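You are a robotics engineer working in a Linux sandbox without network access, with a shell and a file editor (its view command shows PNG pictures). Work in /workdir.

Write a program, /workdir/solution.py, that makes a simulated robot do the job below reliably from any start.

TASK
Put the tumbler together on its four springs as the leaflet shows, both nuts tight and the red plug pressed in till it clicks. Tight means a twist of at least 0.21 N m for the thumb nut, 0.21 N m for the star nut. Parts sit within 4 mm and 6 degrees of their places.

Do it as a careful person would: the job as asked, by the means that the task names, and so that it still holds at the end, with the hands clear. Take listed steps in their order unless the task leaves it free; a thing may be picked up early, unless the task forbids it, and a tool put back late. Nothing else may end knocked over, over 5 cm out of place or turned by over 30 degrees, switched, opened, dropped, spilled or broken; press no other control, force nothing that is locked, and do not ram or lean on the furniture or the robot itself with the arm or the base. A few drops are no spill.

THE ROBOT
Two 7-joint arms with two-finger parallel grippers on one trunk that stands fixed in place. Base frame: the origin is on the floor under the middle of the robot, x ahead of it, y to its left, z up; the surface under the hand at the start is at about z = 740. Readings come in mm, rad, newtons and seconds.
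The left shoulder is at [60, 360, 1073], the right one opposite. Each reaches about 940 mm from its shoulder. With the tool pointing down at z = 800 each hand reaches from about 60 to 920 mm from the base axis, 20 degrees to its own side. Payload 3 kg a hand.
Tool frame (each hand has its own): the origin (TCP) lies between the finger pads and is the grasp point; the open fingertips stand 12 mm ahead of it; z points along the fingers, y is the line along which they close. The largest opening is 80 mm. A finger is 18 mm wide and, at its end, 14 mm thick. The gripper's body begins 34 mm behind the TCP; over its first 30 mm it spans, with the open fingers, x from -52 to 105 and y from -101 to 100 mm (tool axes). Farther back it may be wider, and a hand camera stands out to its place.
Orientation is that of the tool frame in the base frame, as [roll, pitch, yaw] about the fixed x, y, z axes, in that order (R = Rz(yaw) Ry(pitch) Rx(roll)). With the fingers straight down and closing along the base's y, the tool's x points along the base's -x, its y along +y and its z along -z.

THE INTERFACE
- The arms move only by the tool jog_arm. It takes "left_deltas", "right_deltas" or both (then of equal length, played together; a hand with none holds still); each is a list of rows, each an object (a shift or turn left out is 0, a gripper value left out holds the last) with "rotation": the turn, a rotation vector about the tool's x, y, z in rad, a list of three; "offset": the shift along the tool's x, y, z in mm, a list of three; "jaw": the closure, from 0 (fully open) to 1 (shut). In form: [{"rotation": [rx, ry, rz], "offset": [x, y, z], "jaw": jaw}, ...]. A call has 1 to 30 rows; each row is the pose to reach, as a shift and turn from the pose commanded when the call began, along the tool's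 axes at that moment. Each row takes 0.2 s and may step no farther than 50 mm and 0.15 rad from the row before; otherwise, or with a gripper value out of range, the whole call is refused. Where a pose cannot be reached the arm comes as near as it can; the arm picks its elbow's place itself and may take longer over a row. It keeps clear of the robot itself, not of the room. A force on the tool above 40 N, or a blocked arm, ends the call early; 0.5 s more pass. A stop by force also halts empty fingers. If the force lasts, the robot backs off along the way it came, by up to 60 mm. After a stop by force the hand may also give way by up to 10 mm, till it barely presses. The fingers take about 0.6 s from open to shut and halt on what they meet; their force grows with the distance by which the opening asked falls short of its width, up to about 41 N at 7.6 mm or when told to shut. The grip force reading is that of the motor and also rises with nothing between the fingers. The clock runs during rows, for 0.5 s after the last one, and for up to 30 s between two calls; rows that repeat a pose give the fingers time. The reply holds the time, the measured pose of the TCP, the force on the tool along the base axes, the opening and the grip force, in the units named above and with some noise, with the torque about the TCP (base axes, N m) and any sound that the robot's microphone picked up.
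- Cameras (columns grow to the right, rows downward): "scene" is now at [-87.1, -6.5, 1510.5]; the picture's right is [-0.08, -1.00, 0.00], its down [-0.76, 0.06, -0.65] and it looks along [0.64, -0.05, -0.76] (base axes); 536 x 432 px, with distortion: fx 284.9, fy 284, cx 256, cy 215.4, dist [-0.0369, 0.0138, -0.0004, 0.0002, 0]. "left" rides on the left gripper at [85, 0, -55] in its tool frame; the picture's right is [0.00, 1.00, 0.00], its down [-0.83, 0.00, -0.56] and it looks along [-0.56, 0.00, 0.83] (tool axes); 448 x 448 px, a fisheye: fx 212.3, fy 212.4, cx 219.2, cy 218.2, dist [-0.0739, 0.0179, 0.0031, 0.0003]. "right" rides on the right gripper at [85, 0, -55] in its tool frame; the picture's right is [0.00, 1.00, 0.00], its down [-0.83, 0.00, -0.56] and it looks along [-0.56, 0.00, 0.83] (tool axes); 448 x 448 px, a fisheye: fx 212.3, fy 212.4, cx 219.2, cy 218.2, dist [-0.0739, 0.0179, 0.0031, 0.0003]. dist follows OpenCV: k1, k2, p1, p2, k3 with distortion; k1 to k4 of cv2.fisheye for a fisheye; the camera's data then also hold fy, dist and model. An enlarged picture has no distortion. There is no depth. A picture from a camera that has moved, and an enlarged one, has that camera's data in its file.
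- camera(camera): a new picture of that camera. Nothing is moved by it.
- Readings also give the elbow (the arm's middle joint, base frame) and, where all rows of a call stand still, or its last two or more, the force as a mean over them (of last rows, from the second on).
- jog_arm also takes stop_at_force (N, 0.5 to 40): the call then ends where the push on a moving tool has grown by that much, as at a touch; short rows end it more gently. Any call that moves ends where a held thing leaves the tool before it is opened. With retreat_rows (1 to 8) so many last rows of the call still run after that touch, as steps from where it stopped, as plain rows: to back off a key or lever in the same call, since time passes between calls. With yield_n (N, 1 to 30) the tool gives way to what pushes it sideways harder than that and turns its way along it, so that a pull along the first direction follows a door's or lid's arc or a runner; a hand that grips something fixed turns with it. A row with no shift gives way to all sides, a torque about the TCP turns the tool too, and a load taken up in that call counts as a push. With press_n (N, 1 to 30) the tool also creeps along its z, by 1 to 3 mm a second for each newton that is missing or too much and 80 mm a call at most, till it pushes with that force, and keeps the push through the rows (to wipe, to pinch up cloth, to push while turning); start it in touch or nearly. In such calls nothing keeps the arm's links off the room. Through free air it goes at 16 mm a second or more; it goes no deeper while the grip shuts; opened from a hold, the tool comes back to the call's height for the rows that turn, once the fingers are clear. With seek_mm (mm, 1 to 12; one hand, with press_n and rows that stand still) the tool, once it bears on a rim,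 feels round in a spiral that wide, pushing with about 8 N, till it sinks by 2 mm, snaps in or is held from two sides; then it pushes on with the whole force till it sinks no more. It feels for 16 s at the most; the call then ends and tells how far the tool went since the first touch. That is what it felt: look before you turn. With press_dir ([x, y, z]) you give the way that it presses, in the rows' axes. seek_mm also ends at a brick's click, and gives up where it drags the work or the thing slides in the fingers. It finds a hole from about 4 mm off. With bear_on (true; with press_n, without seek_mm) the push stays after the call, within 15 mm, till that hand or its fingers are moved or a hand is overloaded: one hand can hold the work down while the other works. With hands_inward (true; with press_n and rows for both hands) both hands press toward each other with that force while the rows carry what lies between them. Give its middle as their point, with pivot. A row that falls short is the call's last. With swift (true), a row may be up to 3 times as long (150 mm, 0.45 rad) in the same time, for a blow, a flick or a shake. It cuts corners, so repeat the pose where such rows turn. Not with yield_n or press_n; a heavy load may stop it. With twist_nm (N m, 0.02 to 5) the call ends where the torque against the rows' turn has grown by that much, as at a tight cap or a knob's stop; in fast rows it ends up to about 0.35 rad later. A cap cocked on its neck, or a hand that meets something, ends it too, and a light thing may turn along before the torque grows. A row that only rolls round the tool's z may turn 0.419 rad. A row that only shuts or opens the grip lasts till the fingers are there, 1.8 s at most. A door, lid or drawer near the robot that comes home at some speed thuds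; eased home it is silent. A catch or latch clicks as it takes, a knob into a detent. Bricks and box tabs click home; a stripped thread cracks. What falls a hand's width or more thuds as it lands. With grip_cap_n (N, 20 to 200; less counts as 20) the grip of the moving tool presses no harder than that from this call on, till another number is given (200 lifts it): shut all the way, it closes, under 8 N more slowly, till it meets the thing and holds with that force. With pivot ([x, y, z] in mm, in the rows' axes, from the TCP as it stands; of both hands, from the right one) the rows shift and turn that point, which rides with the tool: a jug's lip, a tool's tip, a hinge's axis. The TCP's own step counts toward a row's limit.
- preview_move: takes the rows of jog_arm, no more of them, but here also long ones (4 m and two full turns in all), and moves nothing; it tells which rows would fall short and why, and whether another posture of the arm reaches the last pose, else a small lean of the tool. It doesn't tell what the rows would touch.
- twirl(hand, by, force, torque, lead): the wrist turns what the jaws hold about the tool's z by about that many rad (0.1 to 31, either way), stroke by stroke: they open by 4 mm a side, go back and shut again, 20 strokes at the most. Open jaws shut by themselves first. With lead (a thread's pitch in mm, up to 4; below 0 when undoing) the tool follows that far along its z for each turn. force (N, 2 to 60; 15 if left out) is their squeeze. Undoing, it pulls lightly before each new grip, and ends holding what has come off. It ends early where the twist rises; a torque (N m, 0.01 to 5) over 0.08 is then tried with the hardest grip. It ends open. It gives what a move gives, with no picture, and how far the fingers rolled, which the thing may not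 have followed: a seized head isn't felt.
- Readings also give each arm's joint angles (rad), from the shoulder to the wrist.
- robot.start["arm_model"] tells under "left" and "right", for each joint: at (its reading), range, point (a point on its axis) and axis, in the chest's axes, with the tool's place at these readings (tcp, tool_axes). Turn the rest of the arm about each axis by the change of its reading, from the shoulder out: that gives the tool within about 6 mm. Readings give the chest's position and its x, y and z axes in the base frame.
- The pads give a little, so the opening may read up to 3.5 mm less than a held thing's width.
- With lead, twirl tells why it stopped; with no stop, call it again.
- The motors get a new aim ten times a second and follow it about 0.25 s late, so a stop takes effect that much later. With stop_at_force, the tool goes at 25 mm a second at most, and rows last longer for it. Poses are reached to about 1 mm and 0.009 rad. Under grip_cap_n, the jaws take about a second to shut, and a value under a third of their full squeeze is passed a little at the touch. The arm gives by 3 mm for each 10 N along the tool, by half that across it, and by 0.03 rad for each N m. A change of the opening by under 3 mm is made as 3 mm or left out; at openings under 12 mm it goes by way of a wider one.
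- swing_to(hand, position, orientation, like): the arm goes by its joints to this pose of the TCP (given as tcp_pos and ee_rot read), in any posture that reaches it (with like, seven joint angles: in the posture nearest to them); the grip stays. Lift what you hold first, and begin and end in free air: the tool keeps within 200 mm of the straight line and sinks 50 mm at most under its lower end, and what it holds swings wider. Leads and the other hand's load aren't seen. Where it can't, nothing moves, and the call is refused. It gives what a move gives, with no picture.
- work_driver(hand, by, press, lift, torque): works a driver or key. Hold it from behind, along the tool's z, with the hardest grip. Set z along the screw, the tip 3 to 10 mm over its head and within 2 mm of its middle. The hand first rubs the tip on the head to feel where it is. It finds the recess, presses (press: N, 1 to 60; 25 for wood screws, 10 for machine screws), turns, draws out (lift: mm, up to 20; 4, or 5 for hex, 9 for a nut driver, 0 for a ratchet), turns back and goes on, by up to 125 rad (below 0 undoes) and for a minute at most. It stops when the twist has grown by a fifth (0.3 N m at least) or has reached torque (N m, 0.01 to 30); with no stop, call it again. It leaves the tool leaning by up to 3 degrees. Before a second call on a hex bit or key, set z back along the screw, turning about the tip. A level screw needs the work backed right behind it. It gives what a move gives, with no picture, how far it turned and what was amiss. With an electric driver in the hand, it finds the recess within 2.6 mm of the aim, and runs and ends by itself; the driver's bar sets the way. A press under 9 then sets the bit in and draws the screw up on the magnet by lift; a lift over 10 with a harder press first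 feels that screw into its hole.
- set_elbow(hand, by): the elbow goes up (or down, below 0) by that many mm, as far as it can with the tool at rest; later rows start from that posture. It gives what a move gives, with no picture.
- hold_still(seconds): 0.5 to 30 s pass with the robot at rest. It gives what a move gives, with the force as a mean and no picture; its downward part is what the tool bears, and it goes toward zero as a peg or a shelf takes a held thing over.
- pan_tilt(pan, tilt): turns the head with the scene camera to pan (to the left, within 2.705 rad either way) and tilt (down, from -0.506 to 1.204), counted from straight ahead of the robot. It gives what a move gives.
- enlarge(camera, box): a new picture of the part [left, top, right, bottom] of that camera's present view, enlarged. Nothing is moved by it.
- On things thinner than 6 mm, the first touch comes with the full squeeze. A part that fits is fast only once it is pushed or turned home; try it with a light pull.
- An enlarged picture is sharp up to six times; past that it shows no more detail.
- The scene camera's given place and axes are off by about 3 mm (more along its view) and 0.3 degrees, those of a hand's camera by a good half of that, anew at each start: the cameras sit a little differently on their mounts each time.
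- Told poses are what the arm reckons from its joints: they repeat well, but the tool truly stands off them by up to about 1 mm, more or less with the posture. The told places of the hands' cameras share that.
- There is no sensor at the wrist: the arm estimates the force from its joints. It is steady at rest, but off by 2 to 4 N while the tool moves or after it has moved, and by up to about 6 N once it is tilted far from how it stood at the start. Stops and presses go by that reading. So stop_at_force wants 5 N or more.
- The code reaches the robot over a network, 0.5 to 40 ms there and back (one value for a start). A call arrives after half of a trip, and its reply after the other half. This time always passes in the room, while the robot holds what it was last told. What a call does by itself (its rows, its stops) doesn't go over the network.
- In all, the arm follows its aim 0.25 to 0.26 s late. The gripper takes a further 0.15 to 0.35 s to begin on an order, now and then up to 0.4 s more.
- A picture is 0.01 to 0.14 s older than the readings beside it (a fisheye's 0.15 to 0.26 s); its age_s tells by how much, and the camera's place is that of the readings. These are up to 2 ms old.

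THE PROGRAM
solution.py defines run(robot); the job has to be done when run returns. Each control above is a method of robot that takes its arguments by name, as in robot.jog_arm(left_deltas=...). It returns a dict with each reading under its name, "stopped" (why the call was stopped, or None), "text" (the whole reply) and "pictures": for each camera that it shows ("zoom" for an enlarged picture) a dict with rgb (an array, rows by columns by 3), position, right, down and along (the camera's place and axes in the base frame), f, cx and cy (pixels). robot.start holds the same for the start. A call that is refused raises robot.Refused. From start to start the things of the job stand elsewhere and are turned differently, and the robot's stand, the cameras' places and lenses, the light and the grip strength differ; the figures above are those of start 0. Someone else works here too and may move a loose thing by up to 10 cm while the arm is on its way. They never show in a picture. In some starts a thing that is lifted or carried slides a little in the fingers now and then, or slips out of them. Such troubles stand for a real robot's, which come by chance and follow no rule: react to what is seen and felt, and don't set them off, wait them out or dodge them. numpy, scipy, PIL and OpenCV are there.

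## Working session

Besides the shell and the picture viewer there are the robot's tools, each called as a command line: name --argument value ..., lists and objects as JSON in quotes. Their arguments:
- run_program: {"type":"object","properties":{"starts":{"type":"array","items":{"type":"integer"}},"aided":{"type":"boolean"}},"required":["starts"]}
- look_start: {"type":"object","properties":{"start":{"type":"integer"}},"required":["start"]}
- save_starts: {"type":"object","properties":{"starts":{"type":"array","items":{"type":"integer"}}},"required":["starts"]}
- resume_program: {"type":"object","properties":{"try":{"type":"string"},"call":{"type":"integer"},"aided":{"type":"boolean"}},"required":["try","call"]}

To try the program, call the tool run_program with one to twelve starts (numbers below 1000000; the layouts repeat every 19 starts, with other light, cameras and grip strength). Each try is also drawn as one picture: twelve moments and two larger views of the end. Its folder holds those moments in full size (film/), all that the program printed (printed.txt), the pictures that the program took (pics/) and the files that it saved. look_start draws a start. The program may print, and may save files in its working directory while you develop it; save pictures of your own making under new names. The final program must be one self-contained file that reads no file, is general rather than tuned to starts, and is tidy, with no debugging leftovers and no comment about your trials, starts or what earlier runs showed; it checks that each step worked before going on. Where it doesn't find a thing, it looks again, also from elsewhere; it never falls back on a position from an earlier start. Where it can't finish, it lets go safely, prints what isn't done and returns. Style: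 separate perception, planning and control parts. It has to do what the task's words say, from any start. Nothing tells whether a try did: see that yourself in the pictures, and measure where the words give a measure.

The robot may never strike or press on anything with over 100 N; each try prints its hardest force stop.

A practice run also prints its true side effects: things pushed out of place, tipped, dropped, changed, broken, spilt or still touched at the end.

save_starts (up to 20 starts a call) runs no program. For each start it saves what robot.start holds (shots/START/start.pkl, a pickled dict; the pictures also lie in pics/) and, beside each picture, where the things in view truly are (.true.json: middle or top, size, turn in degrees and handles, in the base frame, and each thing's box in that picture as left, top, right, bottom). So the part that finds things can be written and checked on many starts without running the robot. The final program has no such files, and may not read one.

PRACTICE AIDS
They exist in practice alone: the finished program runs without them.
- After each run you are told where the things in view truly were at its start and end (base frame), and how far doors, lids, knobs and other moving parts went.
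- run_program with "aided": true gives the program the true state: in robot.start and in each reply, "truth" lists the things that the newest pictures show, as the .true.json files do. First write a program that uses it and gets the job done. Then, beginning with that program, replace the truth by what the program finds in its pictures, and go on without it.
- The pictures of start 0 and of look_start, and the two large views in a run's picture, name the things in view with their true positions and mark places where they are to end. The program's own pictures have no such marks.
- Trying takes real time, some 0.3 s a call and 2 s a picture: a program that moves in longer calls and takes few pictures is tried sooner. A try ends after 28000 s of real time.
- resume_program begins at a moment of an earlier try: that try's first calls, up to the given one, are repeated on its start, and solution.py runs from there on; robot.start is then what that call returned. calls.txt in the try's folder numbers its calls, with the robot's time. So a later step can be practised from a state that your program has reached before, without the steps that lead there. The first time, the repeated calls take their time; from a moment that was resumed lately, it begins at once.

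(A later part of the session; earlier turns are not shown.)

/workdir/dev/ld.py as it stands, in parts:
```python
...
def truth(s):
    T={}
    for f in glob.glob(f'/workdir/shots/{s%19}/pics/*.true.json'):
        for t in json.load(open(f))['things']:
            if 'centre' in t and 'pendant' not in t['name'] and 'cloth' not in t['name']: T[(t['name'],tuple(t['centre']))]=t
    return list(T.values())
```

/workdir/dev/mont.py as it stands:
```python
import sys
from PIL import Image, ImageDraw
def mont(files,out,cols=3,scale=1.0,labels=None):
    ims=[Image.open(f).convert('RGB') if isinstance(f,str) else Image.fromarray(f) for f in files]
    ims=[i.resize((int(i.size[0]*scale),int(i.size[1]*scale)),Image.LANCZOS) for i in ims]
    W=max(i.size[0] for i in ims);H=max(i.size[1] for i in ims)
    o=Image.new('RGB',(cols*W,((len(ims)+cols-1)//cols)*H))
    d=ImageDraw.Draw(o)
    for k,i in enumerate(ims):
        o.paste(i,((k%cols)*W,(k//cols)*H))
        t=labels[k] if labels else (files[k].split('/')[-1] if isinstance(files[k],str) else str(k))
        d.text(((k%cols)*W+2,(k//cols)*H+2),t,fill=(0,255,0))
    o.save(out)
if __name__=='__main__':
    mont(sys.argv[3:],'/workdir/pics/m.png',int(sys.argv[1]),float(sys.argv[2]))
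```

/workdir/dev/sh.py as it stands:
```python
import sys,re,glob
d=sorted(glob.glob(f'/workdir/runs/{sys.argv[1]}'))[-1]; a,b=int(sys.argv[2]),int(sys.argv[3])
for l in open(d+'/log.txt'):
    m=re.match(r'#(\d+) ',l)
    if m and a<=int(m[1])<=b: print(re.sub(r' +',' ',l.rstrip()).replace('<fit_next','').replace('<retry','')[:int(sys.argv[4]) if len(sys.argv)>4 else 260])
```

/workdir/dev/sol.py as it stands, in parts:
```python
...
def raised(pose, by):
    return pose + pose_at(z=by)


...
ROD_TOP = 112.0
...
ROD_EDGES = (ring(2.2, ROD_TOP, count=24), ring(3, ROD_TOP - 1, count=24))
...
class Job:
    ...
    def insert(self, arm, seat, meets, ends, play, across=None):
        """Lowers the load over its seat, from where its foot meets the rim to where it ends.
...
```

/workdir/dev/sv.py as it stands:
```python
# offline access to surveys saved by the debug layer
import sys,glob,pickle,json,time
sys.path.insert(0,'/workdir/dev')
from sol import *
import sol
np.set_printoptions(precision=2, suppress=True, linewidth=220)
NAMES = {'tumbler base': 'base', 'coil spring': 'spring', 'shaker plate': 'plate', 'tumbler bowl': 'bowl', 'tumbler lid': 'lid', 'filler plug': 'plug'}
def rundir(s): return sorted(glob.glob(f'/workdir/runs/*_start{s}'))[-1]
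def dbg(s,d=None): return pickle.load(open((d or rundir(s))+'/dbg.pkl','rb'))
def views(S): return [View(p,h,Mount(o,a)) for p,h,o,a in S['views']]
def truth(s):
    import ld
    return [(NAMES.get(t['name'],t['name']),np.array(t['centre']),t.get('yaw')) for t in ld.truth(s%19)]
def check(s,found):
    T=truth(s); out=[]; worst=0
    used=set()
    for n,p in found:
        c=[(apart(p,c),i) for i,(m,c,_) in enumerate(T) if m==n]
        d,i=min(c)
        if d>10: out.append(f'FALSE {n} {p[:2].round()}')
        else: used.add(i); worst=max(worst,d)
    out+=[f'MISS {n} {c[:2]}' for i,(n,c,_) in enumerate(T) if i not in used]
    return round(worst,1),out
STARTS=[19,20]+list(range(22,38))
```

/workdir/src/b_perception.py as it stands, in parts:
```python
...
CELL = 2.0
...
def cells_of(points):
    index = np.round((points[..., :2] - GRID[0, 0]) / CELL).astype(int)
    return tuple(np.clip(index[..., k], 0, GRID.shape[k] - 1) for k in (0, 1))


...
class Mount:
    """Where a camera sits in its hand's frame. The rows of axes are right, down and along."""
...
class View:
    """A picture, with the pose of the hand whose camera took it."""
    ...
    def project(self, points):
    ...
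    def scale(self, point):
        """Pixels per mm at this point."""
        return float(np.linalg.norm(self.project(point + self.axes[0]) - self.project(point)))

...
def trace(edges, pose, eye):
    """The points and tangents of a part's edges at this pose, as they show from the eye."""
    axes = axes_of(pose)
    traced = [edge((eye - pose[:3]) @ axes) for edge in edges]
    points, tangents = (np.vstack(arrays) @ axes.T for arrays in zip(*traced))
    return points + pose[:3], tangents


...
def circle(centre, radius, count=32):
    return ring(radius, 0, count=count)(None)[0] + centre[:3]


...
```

```bash
cd /workdir && cat dev/ld.py; python - <<'E'
import sys; sys.path.insert(0,'dev')
import ld, numpy as np
for s in range(19):
    T=ld.truth(s)
    b=[t for t in T if t['name']=='tumbler base'][0]['centre']
    ds=sorted((round(float(np.hypot(*(np.array(t['centre'][:2])-b[:2])))),t['name']) for t in T if 'centre' in t)
    print(s,np.round(b),ds[-3:])
print([ (t['name'],t.get('centre')) for t in ld.truth(10)])
E
```

```text
import pickle,numpy as np,glob,json,sys
sys.path.insert(0,'/workdir/dev')
from mont import mont
def load(s,run='015'): return pickle.load(open(f'/workdir/runs/{run}_start{s}/data.pkl','rb'))
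def truth(s):
    T={}
    for f in glob.glob(f'/workdir/shots/{s%19}/pics/*.true.json'):
        for t in json.load(open(f))['things']:
            if 'centre' in t and 'pendant' not in t['name'] and 'cloth' not in t['name']: T[(t['name'],tuple(t['centre']))]=t
    return list(T.values())
0 [539. -16. 776.] [(249, 'coil spring'), (326, 'coil spring'), (393, 'star nut')]
1 [629. -15. 776.] [(271, 'filler plug'), (299, 'coil spring'), (374, 'rubber washer')]
2 [734.  64. 776.] [(263, 'rubber washer'), (268, 'filler plug'), (314, 'star nut')]
3 [690.  25. 776.] [(252, 'rubber washer'), (263, 'filler plug'), (369, 'coil spring')]
4 [612.  -7. 776.] [(298, 'thumb nut'), (359, 'star nut'), (382, 'rubber washer')]
5 [679.  74. 776.] [(240, 'coil spring'), (269, 'rubber washer'), (356, 'star nut')]
6 [576.  53. 776.] [(279, 'rubber washer'), (361, 'coil spring'), (370, 'star nut')]
7 [555.  89. 776.] [(254, 'shaker plate'), (276, 'clamp washer'), (337, 'coil spring')]
8 [590.  25. 776.] [(235, 'coil spring'), (235, 'tumbler lid'), (236, 'thumb nut')]
9 [590. -75. 776.] [(282, 'tumbler lid'), (330, 'filler plug'), (407, 'star nut')]
10 [640. -75. 776.] [(242, 'tumbler lid'), (247, 'coil spring'), (348, 'clamp washer')]
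11 [685.  36. 776.] [(264, 'tumbler lid'), (284, 'coil spring'), (368, 'clamp washer')]
12 [606. -46. 776.] [(264, 'shaker plate'), (296, 'filler plug'), (366, 'clamp washer')]
13 [590.  25. 776.] [(221, 'tumbler bowl'), (245, 'shaker plate'), (274, 'clamp washer')]
14 [584. -42. 776.] [(261, 'tumbler lid'), (317, 'rubber washer'), (363, 'star nut')]
15 [ 580. -130.  776.] [(234, 'tumbler bowl'), (295, 'star nut'), (394, 'clamp washer')]
16 [ 594. -102.  776.] [(269, 'tumbler bowl'), (305, 'coil spring'), (321, 'star nut')]
17 [597. -19. 776.] [(275, 'tumbler bowl'), (301, 'tumbler lid'), (351, 'clamp washer')]
18 [591.  45. 776.] [(229, 'clamp washer'), (262, 'tumbler bowl'), (295, 'star nut')]
[('tumbler base', [640.0, -75.0, 776.0]), ('coil spring', [529.0, -27.0, 755.0]), ('coil spring', [791.0, -270.0, 755.0]), ('coil spring', [796.0, -216.0, 755.0]), ('coil spring', [574.0, -295.0, 755.0]), ('shaker plate', [771.0, 108.0, 796.0]), ('tumbler bowl', [589.0, 114.0, 770.0]), ('clamp washer', [857.0, -347.0, 744.0]), ('tumbler lid', [427.0, -189.0, 751.0]), ('rubber washer', [586.0, -251.0, 744.0]), ('thumb nut', [798.0, -49.0, 747.0]), ('star nut', [797.0, -103.0, 749.0]), ('filler plug', [624.0, -193.0, 749.0])]
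```

```bash
cd /workdir && grep -n "MISHAP\|SLIP" runs/032_start49/log.txt | cut -c1-200; grep -n "ROD_EDGES" runs/032_start*/log.txt | sed 's/  */ /g' | awk '{print $1,$4,$NF}' | tr '\n' ';' | cut -c1-6000
```

```text
531:#547 MISHAP pick the fingers missed the rubber washer
532:#547 MISHAP fit_next the fingers missed the rubber washer
705:#722 SLIP send<look_down_on<aim_at [709.7, -141.1, 882.8]
706:#722 MISHAP fit_next the plug slipped out of the fingers
runs/032_start38/log.txt:413:#454 aim_at<over_rod<fit_on_rod s=0.29;runs/032_start38/log.txt:469:#513 aim_at<over_rod<fit_on_rod s=0.48;runs/032_start38/log.txt:526:#566 aim_at<over_rod<fit_on_rod s=0.77;runs/032_start38/log.txt:561:#600 aim_at<over_rod<fit_nut s=0.80;runs/032_start38/log.txt:627:#663 aim_at<over_rod<fit_on_rod s=0.81;runs/032_start38/log.txt:782:#821 aim_at<over_rod<fit_on_rod s=0.62;runs/032_start38/log.txt:815:#853 aim_at<over_rod<fit_nut s=0.49;runs/032_start42/log.txt:344:#386 aim_at<over_rod<fit_on_rod s=0.24;runs/032_start42/log.txt:396:#441 aim_at<over_rod<fit_on_rod s=0.59;runs/032_start42/log.txt:431:#474 aim_at<over_rod<fit_on_rod s=0.81;runs/032_start42/log.txt:464:#506 aim_at<over_rod<fit_nut s=0.79;runs/032_start42/log.txt:541:#580 aim_at<over_rod<fit_on_rod s=0.81;runs/032_start42/log.txt:580:#617 aim_at<over_rod<fit_on_rod s=0.62;runs/032_start42/log.txt:658:#692 aim_at<over_rod<fit_nut s=0.66;runs/032_start46/log.txt:375:#417 aim_at<over_rod<fit_on_rod s=0.36;runs/032_start46/log.txt:443:#481 aim_at<over_rod<fit_on_rod s=0.71;runs/032_start46/log.txt:472:#509 aim_at<over_rod<fit_nut s=0.53;runs/032_start46/log.txt:549:#583 aim_at<over_rod<fit_on_rod s=0.75;runs/032_start46/log.txt:589:#621 aim_at<over_rod<fit_on_rod s=0.46;runs/032_start46/log.txt:650:#679 aim_at<over_rod<fit_nut s=0.57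;runs/032_start47/log.txt:338:#370 aim_at<over_rod<fit_on_rod s=0.44;runs/032_start47/log.txt:381:#411 aim_at<over_rod<fit_on_rod s=0.66;runs/032_start47/log.txt:417:#446 aim_at<over_rod<fit_nut s=0.61;runs/032_start47/log.txt:484:#510 aim_at<over_rod<fit_on_rod s=0.62;runs/032_start47/log.txt:521:#545 aim_at<over_rod<fit_on_rod s=0.37;runs/032_start47/log.txt:585:#606 aim_at<over_rod<fit_nut s=0.48;runs/032_start48/log.txt:404:#431 aim_at<over_rod<fit_on_rod s=0.48;runs/032_start48/log.txt:467:#490 aim_at<over_rod<fit_on_rod s=0.75;runs/032_start48/log.txt:538:#568 aim_at<over_rod<fit_nut s=0.72;runs/032_start48/log.txt:608:#635 aim_at<over_rod<fit_on_rod s=0.79;runs/032_start48/log.txt:696:#727 aim_at<over_rod<fit_on_rod s=0.66;runs/032_start49/log.txt:328:#356 aim_at<over_rod<fit_on_rod s=0.61;runs/032_start49/log.txt:362:#388 aim_at<over_rod<fit_on_rod s=0.82;runs/032_start49/log.txt:392:#417 aim_at<over_rod<fit_nut s=0.81;runs/032_start49/log.txt:457:#479 aim_at<over_rod<fit_on_rod s=0.68;runs/032_start49/log.txt:584:#608 aim_at<over_rod<fit_on_rod s=0.56;runs/032_start49/log.txt:645:#666 aim_at<over_rod<fit_nut s=0.69;runs/032_start52/log.txt:299:#329 aim_at<over_rod<fit_on_rod s=0.51;runs/032_start52/log.txt:366:#392 aim_at<over_rod<fit_on_rod s=0.72;runs/032_start52/log.txt:427:#450 aim_at<over_rod<fit_nut s=0.83;runs/032_start52/log.txt:503:#523 aim_at<over_rod<fit_on_rod s=0.67;runs/032_start52/log.txt:540:#558 aim_at<over_rod<fit_on_rod s=0.66;runs/032_start52/log.txt:619:#634 aim_at<over_rod<fit_nut s=0.55;runs/032_start54/log.txt:322:#350 aim_at<over_rod<fit_on_rod s=0.35;runs/032_start54/log.txt:363:#389 aim_at<over_rod<fit_on_rod s=0.83;runs/032_start54/log.txt:399:#424 aim_at<over_rod<fit_nut s=0.76;runs/032_start54/log.txt:473:#495 aim_at<over_rod<fit_on_rod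 s=0.79;runs/032_start54/log.txt:507:#527 aim_at<over_rod<fit_on_rod s=0.49;runs/032_start54/log.txt:539:#558 aim_at<over_rod<fit_nut s=0.61;runs/032_start55/log.txt:356:#401 aim_at<over_rod<fit_on_rod s=0.39;runs/032_start55/log.txt:394:#437 aim_at<over_rod<fit_on_rod s=0.70;runs/032_start55/log.txt:429:#471 aim_at<over_rod<fit_nut s=0.85;runs/032_start55/log.txt:550:#587 aim_at<over_rod<fit_on_rod s=0.80;runs/032_start55/log.txt:581:#616 aim_at<over_rod<fit_on_rod s=0.65;runs/032_start55/log.txt:613:#647 aim_at<over_rod<fit_nut s=0.72;runs/032_start57/log.txt:345:#376 aim_at<over_rod<fit_on_rod s=0.38;runs/032_start57/log.txt:406:#433 aim_at<over_rod<fit_on_rod s=0.76;runs/032_start57/log.txt:439:#465 aim_at<over_rod<fit_nut s=0.71;runs/032_start57/log.txt:532:#555 aim_at<over_rod<fit_on_rod s=0.68;runs/032_start57/log.txt:593:#612 aim_at<over_rod<fit_on_rod s=0.45;runs/032_start57/log.txt:641:#659 aim_at<over_rod<fit_nut s=0.52;runs/032_start59/log.txt:356:#382 aim_at<over_rod<fit_on_rod s=0.44;runs/032_start59/log.txt:457:#490 aim_at<over_rod<fit_on_rod s=0.76;runs/032_start59/log.txt:532:#562 aim_at<over_rod<fit_nut s=0.62;runs/032_start59/log.txt:611:#637 aim_at<over_rod<fit_on_rod s=0.79;runs/032_start59/log.txt:680:#702 aim_at<over_rod<fit_on_rod s=0.41;runs/032_start59/log.txt:767:#786 aim_at<over_rod<fit_nut s=0.66;
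```

```bash
cd /workdir && python dev/sh.py 032_start49 528 550 230; cat > /tmp/rod.py <<'E'
import sys; sys.path.insert(0,'/workdir/dev')
from sv import *
tiles=[]
for s in (38,42,46,47,54,55,57,59):
    D=dbg(s,f'/workdir/runs/032_start{s}')
    r=[r for r in D['recs'] if r['name']=='ROD_EDGES'][0]
    v=View(r['pic'],r['hand'],Mount(*r['mount']))
    im=v.picture['rgb'].copy(); c=v.project(raised(r['pose'],ROD_TOP)[:3]).astype(int)
    print(s,im.shape,v.scale(raised(r['pose'],ROD_TOP)[:3]),v.origin-raised(r['pose'],ROD_TOP)[:3],r['score'],r['pose']-r['guess'])
    for u in v.project(trace(ROD_EDGES,r['pose'],v.origin)[0])[::2]: im[int(round(u[1])),int(round(u[0]))]=(255,0,0)
    tiles.append(cv2.resize(im[c[1]-70:c[1]+70,c[0]-70:c[0]+70],None,fx=2.2,fy=2.2,interpolation=cv2.INTER_NEAREST))
cv2.imwrite('/workdir/pics/m.png',np.vstack([np.hstack(tiles[:4]),np.hstack(tiles[4:])])[...,::-1])
E
python /tmp/rod.py
```

```text
#528 . send<pick<fetch r t=1002 [739.7, -119.2, 853.7] [-3.14 -0. 2.62] q [ 0.39 0.79 -0.07 0.83] F [-0.8, 1.4, -0.4] Tz 0.2 gap 36.4
#530 FIT RUBBER_WASHER pick<fetch [ 739.47 -119.18 740.4 0. 0. -0.03] d [0.12 0.31 0. 0. 0. 0. ] s=0.72 err [ 0.47 -0.18 0.4 ] yaw -2/128 tilt 0
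#531 . lower<pick<fetch r t=1008 [739.6, -119.1, 770.8] [-3.14 0. 2.62] q [ 0.39 0.94 -0.06 0.83] F [-3.7, 0.0, 5.2] Tz 0.2 gap 36.4
#532 . settle<pick<fetch r t=1008 [738.3, -120.4, 771.0] [3.14 0. 2.62] q [ 0.39 0.94 -0.06 0.83] F [-1.4, 2.1, 3.9] Tz 0.22 gap 36.0
#533 . settle<pick<fetch r t=1009 [738.0, -120.5, 771.0] [3.14 0. 2.62] q [ 0.39 0.94 -0.06 0.83] F [-0.7, 1.9, 6.8] Tz 0.16 gap 36.0
#534 . settle<pick<fetch r t=1010 [738.2, -120.9, 770.8] [-3.14 -0. 2.61] q [ 0.39 0.94 -0.06 0.83] F [-0.1, 3.2, 9.8] Tz 0.17 gap 36.0
#535 . settle<pick<fetch r t=1011 [742.2, -121.1, 770.3] [-3.12 0. 2.61] q [ 0.39 0.96 -0.07 0.84] F [-1.2, -2.9, 25.4] Tz 0.3 gap 37.1
#536 . settle<pick<fetch r t=1012 [737.0, -120.8, 770.6] [-3.13 -0. 2.61] q [ 0.39 0.94 -0.07 0.83] F [0.7, -1.7, 12.3] Tz 0.22 gap 36.0
#537 . settle<pick<fetch r t=1012 [737.0, -120.8, 770.7] [-3.14 -0. 2.61] q [ 0.39 0.94 -0.06 0.83] F [0.1, -2.7, 13.1] Tz 0.18 gap 36.0
#538 . settle<pick<fetch r t=1013 [736.6, -120.6, 770.8] [3.14 0. 2.62] q [ 0.39 0.93 -0.06 0.82] F [0.2, -0.9, 15.3] Tz 0.16 gap 36.0
#539 . settle<pick<fetch r t=1014 [738.7, -120.1, 770.1] [-3.13 -0. 2.62] q [ 0.39 0.95 -0.07 0.83] F [-6.6, -4.8, 31.8] Tz 0.2 gap 37.4
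#540 . settle<pick<fetch r t=1015 [736.5, -120.8, 770.8] [-3.14 0. 2.62] q [ 0.39 0.93 -0.06 0.82] F [0.5, -0.5, 15.7] Tz 0.16 gap 36.0
#541 . settle<pick<fetch r t=1016 [736.6, -120.9, 770.9] [3.14 0. 2.62] q [ 0.39 0.93 -0.06 0.83] F [0.0, -0.7, 18.4] Tz 0.22 gap 36.4
#542 . settle<pick<fetch r t=1016 [736.6, -120.8, 770.9] [-3.14 0. 2.62] q [ 0.39 0.93 -0.06 0.83] F [1.0, -2.0, 21.2] Tz 0.25 gap 36.4
#543 . settle<pick<fetch r t=1018 [738.7, -119.9, 770.0] [-3.12 0. 2.62] q [ 0.4 0.95 -0.07 0.84] F [-6.1, -5.6, 37.5] Tz 0.13 gap 37.7
#544 . lower<pick<fetch r t=1018 [740.6, -119.9, 770.3] [-3.12 0. 2.62] q [ 0.4 0.95 -0.07 0.84] F [-1.1, 0.9, 3.9] Tz 0.1 gap 36.4 stopped in row 2 (right hand): the force on the tool passed its limit at 42 N (the readings are fr
#545 . open<pick<fetch r t=1019 [740.0, -119.5, 770.5] [-3.12 0. 2.62] q [ 0.4 0.95 -0.07 0.84] F [-1.4, 1.4, 4.3] Tz 0.13 gap 36.4
#546 . pick<fetch r t=1020 [737.4, -120.1, 852.2] [3.13 0. 2.62] q [ 0.39 0.78 -0.07 0.83] F [-2.4, 1.3, -0.7] Tz 0.14 gap 36.4
#547 . pick<fetch r t=1021 [739.1, -120.3, 854.1] [3.14 0. 2.62] q [ 0.39 0.78 -0.07 0.83] F [-1.9, 0.8, 0.1] Tz 0.1 gap 36.4
#547 MISHAP pick the fingers missed the rubber washer
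#547 MISHAP fit_next the fingers missed the rubber washer
#547 >> survey real 2052
#548 . survey<run l t=1022 [560.7, 560.2, 1100.9] [-3.14 -0. 1.94] q [ 0.5 -0.07 -0.86 -1.53] F [-0.3, -3.2, 0.3] Tz 0.04 gap 23.8
#549 . open<survey l t=1023 [560.7, 560.2, 1100.9] [-3.14 -0. 1.94] q [ 0.5 -0.07 -0.86 -1.53] F [-0.2, -3.2, 0.3] Tz 0.03 gap 79.9
#550 . survey<run r t=1025 [739.3, -119.5, 1070.1] [-3.14 0. 2.62] q [ 0.4 0.57 -0.08 0.84] F [-1.3, -0.9, -1.7] Tz 0.11 gap 36.4
38 (448, 448, 3) 7.747563559331136 [ -0.63  -0.   115.14] 0.2904453183363705 [0.29 0.46 0.   0.   0.   0.  ]
42 (448, 448, 3) 7.756142976144499 [  0.22  -0.28 114.31] 0.24056688828344494 [-0.29  0.33  0.    0.    0.    0.  ]
46 (448, 448, 3) 7.835610952206074 [ -0.32   0.39 115.18] 0.35787311202074373 [ 0.43 -0.17  0.    0.    0.    0.  ]
47 (448, 448, 3) 7.840921557446451 [  0.58   0.91 115.94] 0.43816577897741943 [ 0.08 -0.21  0.    0.    0.    0.  ]
54 (448, 448, 3) 7.6871980789215835 [ -0.91   0.02 115.27] 0.34967733826197334 [ 0.12 -1.12  0.    0.    0.    0.  ]
55 (448, 448, 3) 7.810182647121004 [  0.27  -1.38 115.58] 0.38827567375866695 [-0.48  0.73  0.    0.    0.    0.  ]
57 (448, 448, 3) 7.8741874615167635 [  0.06   0.57 115.59] 0.3783556528658652 [-0.6   0.47  0.    0.    0.    0.  ]
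59 (448, 448, 3) 7.753282722481684 [ -1.6    0.53 114.68] 0.4411318469823174 [ 1.03 -0.43  0.    0.    0.    0.  ]
```

View /workdir/pics/m.png

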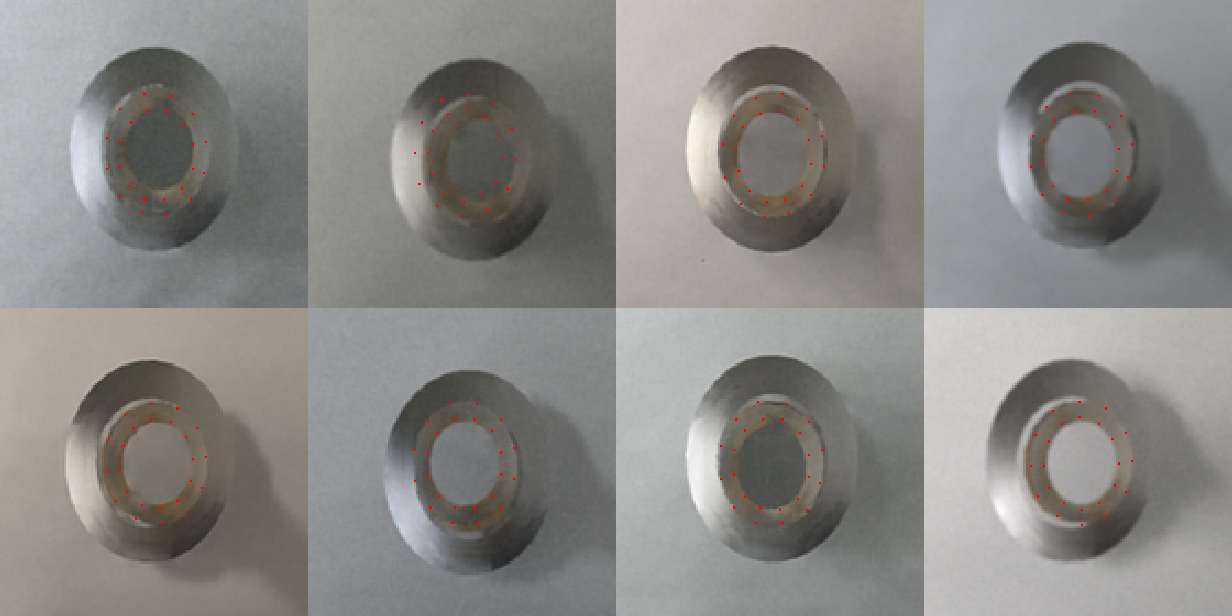

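```bash
cd /workdir && grep -n "MISHAP\|^#[0-9]* base\|STANCE" runs/032_start48/log.txt | sed 's/  */ /g' | cut -c1-200 | tail -40; cat > /tmp/cl.py <<'E'
import sys; sys.path.insert(0,'/workdir/dev')
from sv import *
tiles=[]
for s in (38,40,42,46,47,48,49,52,54,55,57,59):
    D=dbg(s,f'/workdir/runs/032_start{s}')
    S=D['surveys'][1]; c=S['clutter']
    im=cv2.applyColorMap(np.clip(c,0,255).astype(np.uint8),cv2.COLORMAP_JET); im[c==0]=0
    b=np.array(cells_of(S['base']))[::-1]
    for r in (410,510): cv2.circle(im,tuple(int(x) for x in b),int(r/CELL),(255,255,255),1)
    for n,p in S['loose']: cv2.circle(im,tuple(int(x) for x in np.array(cells_of(p))[::-1]),5,(0,255,0),1)
    im=cv2.resize(im[::-1,::-1],None,fx=.7,fy=.7,interpolation=cv2.INTER_AREA); cv2.putText(im,str(s),(5,20),0,.6,(255,255,255),2); tiles.append(im)
cv2.imwrite('/workdir/pics/m.png',np.vstack([np.hstack(tiles[i:i+3]) for i in range(0,12,3)]))
E
python /tmp/cl.py
```

```text
22:#28 base [640.01 -73.58 740. 0. 0. -0. ] sprin(529,-27) sprin(792,-270) sprin(573,-294) sprin(800,-216) plate(770,110) bowl(590,113) clamp(857,-344) thumb(799,-46) lid(427,-190) rubbe(584,-249) sta
81:#120 base [640.46 -75.68 740.7 0. 0. 0. ] sprin(800,-216) sprin(792,-269) sprin(530,-27) sprin(575,-295) plate(771,109) bowl(590,115) clamp(858,-347) thumb(798,-49) lid(426,-190) rubbe(586,-251) st
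337:#361 MISHAP fit_next the bowl slipped out of the fingers
356:#386 base [640.46 -75.68 740.7 0. 0. -1.57] bowl(711,-200) clamp(858,-348) thumb(800,247) lid(423,-190) rubbe(586,-251) star (803,-260) plug(558,-126)
486:#507 MISHAP fit_next the thumb nut is not where it was seen
505:#532 base [640.19 -77.42 740.7 0. 0. -1.57] thumb(785,-177) lid(423,-190) rubbe(586,-252) star (802,-260) plug(482,-40)
522:#553 STANCE thumb nut 0 [ 784.77 -179.12 740.7 0. 0. 0. ] s=0.61 true 0 [784.0, -178.0, 747.0]
644:#667 MISHAP pick the fingers missed the rubber washer
645:#667 MISHAP fit_next the fingers missed the rubber washer
668:#696 base [640.48 -74.37 740.7 0. 0. -1.57] rubbe(646,-244) star (802,-260) plug(480,-40)
679:#711 STANCE rubber washer 0 [ 645.77 -244.35 740.7 0. 0. 0. ] s=0.59 true 0 [645.0, -244.0, 744.0]
713:#742 MISHAP fit_next the star nut is not where it was seen
736:#771 base [640.48 -74.37 740.7 0. 0. -1.57] star (801,-260) plug(481,-39)
746:#785 STANCE star nut 90 [ 801.61 -260.75 740.7 0. 0. 0.37] s=0.24 true 82 [799.0, -260.0, 755.0]
747:#785 MISHAP fit_next the star nut is not where it was seen
770:#814 base [640.92 -75.28 740.7 0. 0. -1.57] star (802,-260) plug(482,-39)
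782:#830 STANCE star nut 90 [ 800.97 -260.92 740.7 0. 0. 0.34] s=0.25 true 82 [799.0, -260.0, 755.0]
783:#830 MISHAP fit_next the star nut is not where it was seen
808:#861 base [640.92 -75.28 740.7 0. 0. -1.57] star (754,522) plug(478,-41)
814:#865 MISHAP fit_next the left hand met something: stopped in row 7 (left hand): the force on the tool passed its limit at 40 N (the readings are from after the stop); the commanded pose is now the
833:#890 base [640.92 -75.28 740.7 0. 0. -1.57] star (802,-260) plug(481,-40)
844:#905 STANCE star nut 90 [ 800.98 -261.11 740.7 0. 0. 0.32] s=0.25 true 82 [799.0, -260.0, 755.0]
845:#905 MISHAP fit_next the star nut is not where it was seen
867:#933 base [640.92 -75.28 740.7 0. 0. -1.57] star (804,334) plug(478,-41)
878:#948 STANCE star nut 90 [807.62 314.38 740.7 0. 0. 1.46] s=0.15 true 82 [799.0, -260.0, 755.0]
879:#948 MISHAP fit_next the star nut is not where it was seen
898:#973 base [640.92 -75.28 740.7 0. 0. -1.57] star (712,289) plug(480,-41)
907:#986 STANCE star nut 90 [724.76 285.93 740.7 0. 0. 2.92] s=0.25 true 82 [799.0, -260.0, 755.0]
908:#986 MISHAP fit_next the star nut is not where it was seen
928:#1012 base [640.92 -75.28 740.7 0. 0. -1.57] star (648,564) plug(479,-42)
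934:#1016 MISHAP fit_next the left hand met something: stopped in row 7 (left hand): the force on the tool passed its limit at 55 N (the readings are from after the stop); the commanded pose is now th
```

View /workdir/pics/m.png

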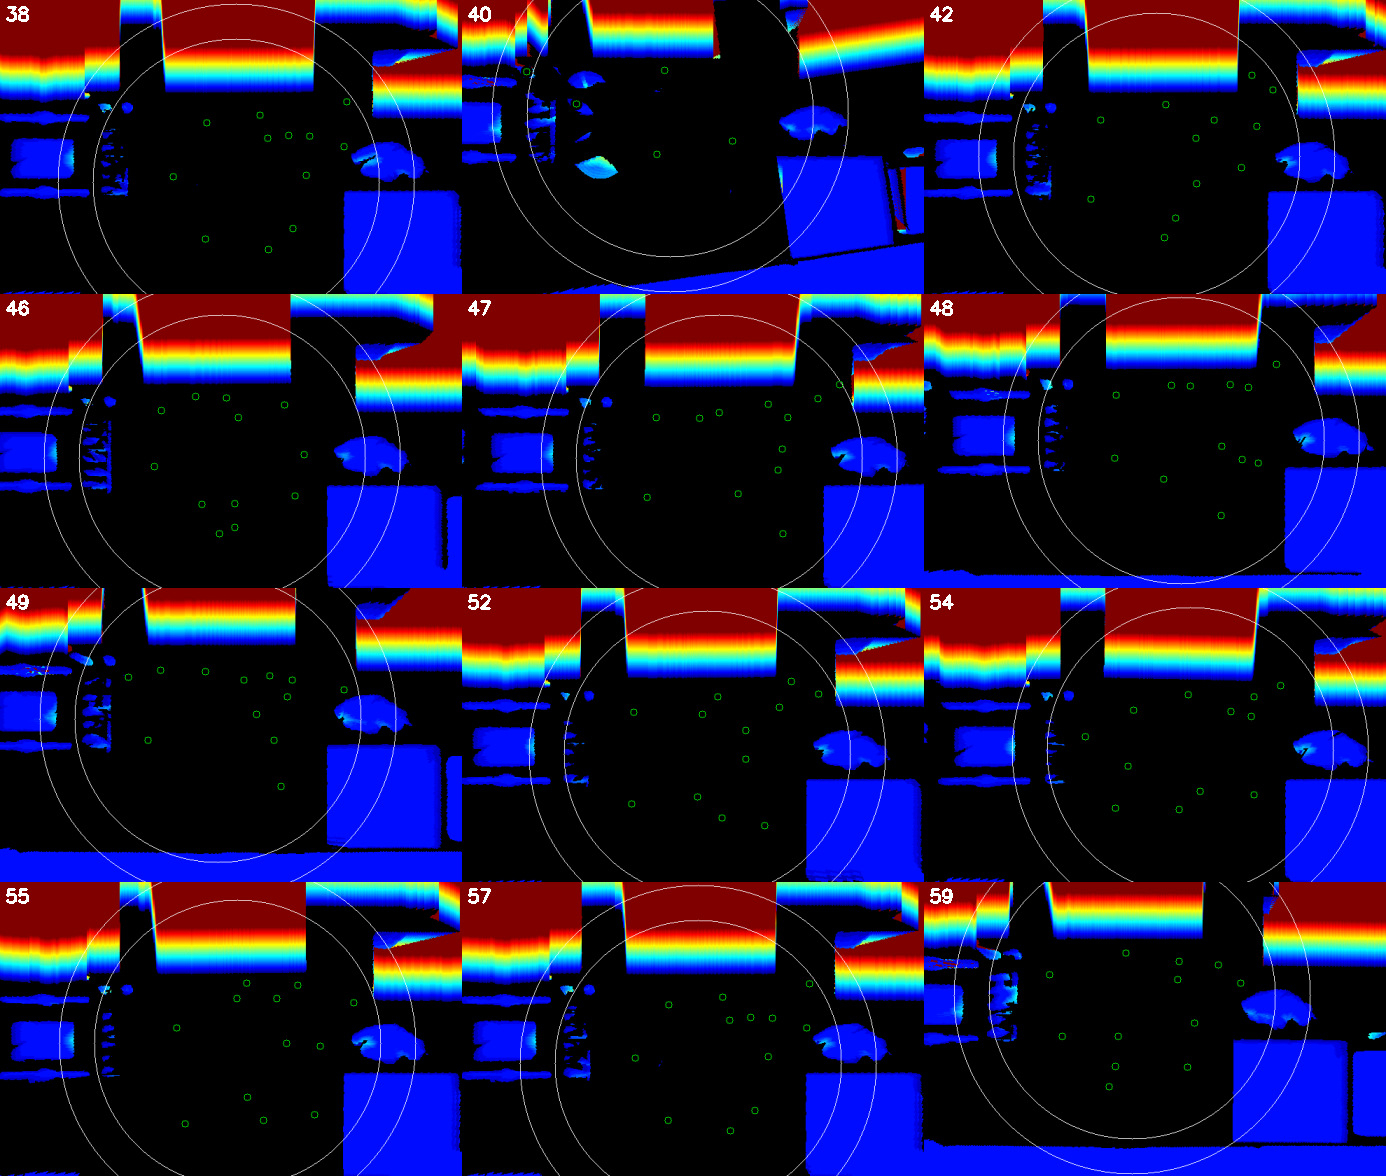

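```bash
cd /workdir && grep -h "SLIP" runs/0[23]*/log.txt | cut -c1-150 | sort | uniq | head -50; grep -h "FIT.* confirm" runs/03[12]*/log.txt | sed 's/  */ /g' | python -c "
import sys,re,collections
D=collections.defaultdict(list)
for l in sys.stdin:
    m=re.search(r'FIT (\w+).* d \[ ?(\S+) (\S+).*s=([\d.]+)',l)
    D[m[1]].append((float(m[4]),round((float(m[2])**2+float(m[3])**2)**.5,1)))
for k,v in D.items(): print(k,len(v),'low',sorted(v)[:4],'far',sorted(v,key=lambda x:-x[1])[:4])
"
```

```text
#181 SLIP send<look_down_on<aim_at [601.3, -209.7, 877.0]
#231 SLIP send<look_down_on<aim_at [669.6, -228.6, 870.9]
#268 SLIP send<look_down_on<aim_at [639.9, -326.3, 876.2]
#269 SLIP send<find_plate_pegs<fit_plate [706.7, 104.2, 1081.5]
#285 SLIP send<put_aside<shift [696.1, -235.1, 851.8]
#295 SLIP send<find_plate_pegs<fit_plate [704.6, 168.7, 1078.8]
#314 SLIP pick<run<<module> [797.6, -104.3, 786.6]
#320 SLIP run<<module><_run_code [483.1, -184.7, 866.0]
#325 SLIP survey<retry<run [487.8, 164.7, 830.4]
#391 SLIP send<find_plate_pegs<fit_plate [825.5, 199.4, 1013.0]
#493 SLIP send<look_down_on<aim_at [569.9, 274.5, 953.9]
#675 SLIP send<look_down_on<aim_at [757.9, -359.3, 882.5]
#722 SLIP send<look_down_on<aim_at [709.7, -141.1, 882.8]
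#739 SLIP pick<fetch<fit_next [404.7, -177.4, 785.9]
SPRING 46 low [(0.52, 0.1), (0.54, 0.2), (0.54, 0.9), (0.56, 0.6)] far [(0.59, 1.8), (0.6, 1.7), (0.58, 1.7), (0.57, 1.6)]
PLATE 22 low [(0.74, 0.0), (0.74, 0.1), (0.74, 0.2), (0.74, 0.5)] far [(0.78, 1.0), (0.77, 0.7), (0.76, 0.6), (0.8, 0.5)]
BOWL 22 low [(0.64, 0.0), (0.65, 0.1), (0.66, 0.0), (0.66, 0.1)] far [(0.7, 2.5), (0.73, 2.3), (0.72, 2.2), (0.7, 1.9)]
CLAMP_WASHER 11 low [(0.71, 0.8), (0.71, 0.8), (0.73, 0.3), (0.73, 0.9)] far [(0.74, 1.0), (0.73, 0.9), (0.71, 0.8), (0.71, 0.8)]
THUMB_NUT 11 low [(0.64, 1.7), (0.66, 1.3), (0.67, 0.5), (0.67, 0.7)] far [(0.75, 2.8), (0.64, 1.7), (0.68, 1.5), (0.69, 1.4)]
LID 22 low [(0.63, 0.1), (0.65, 0.0), (0.66, 0.1), (0.66, 0.1)] far [(0.78, 0.9), (0.74, 0.8), (0.78, 0.7), (0.8, 0.7)]
RUBBER_WASHER 11 low [(0.54, 1.0), (0.56, 0.5), (0.57, 2.0), (0.59, 1.1)] far [(0.57, 2.0), (0.59, 1.1), (0.61, 1.1), (0.54, 1.0)]
STAR_NUT 10 low [(0.44, 2.1), (0.44, 2.1), (0.46, 1.2), (0.47, 0.2)] far [(0.5, 5.7), (0.64, 2.3), (0.44, 2.1), (0.44, 2.1)]
PLUG 9 low [(0.54, 0.4), (0.55, 1.0), (0.56, 0.6), (0.58, 0.4)] far [(0.6, 1.1), (0.55, 1.0), (0.58, 0.8), (0.58, 0.7)]
```

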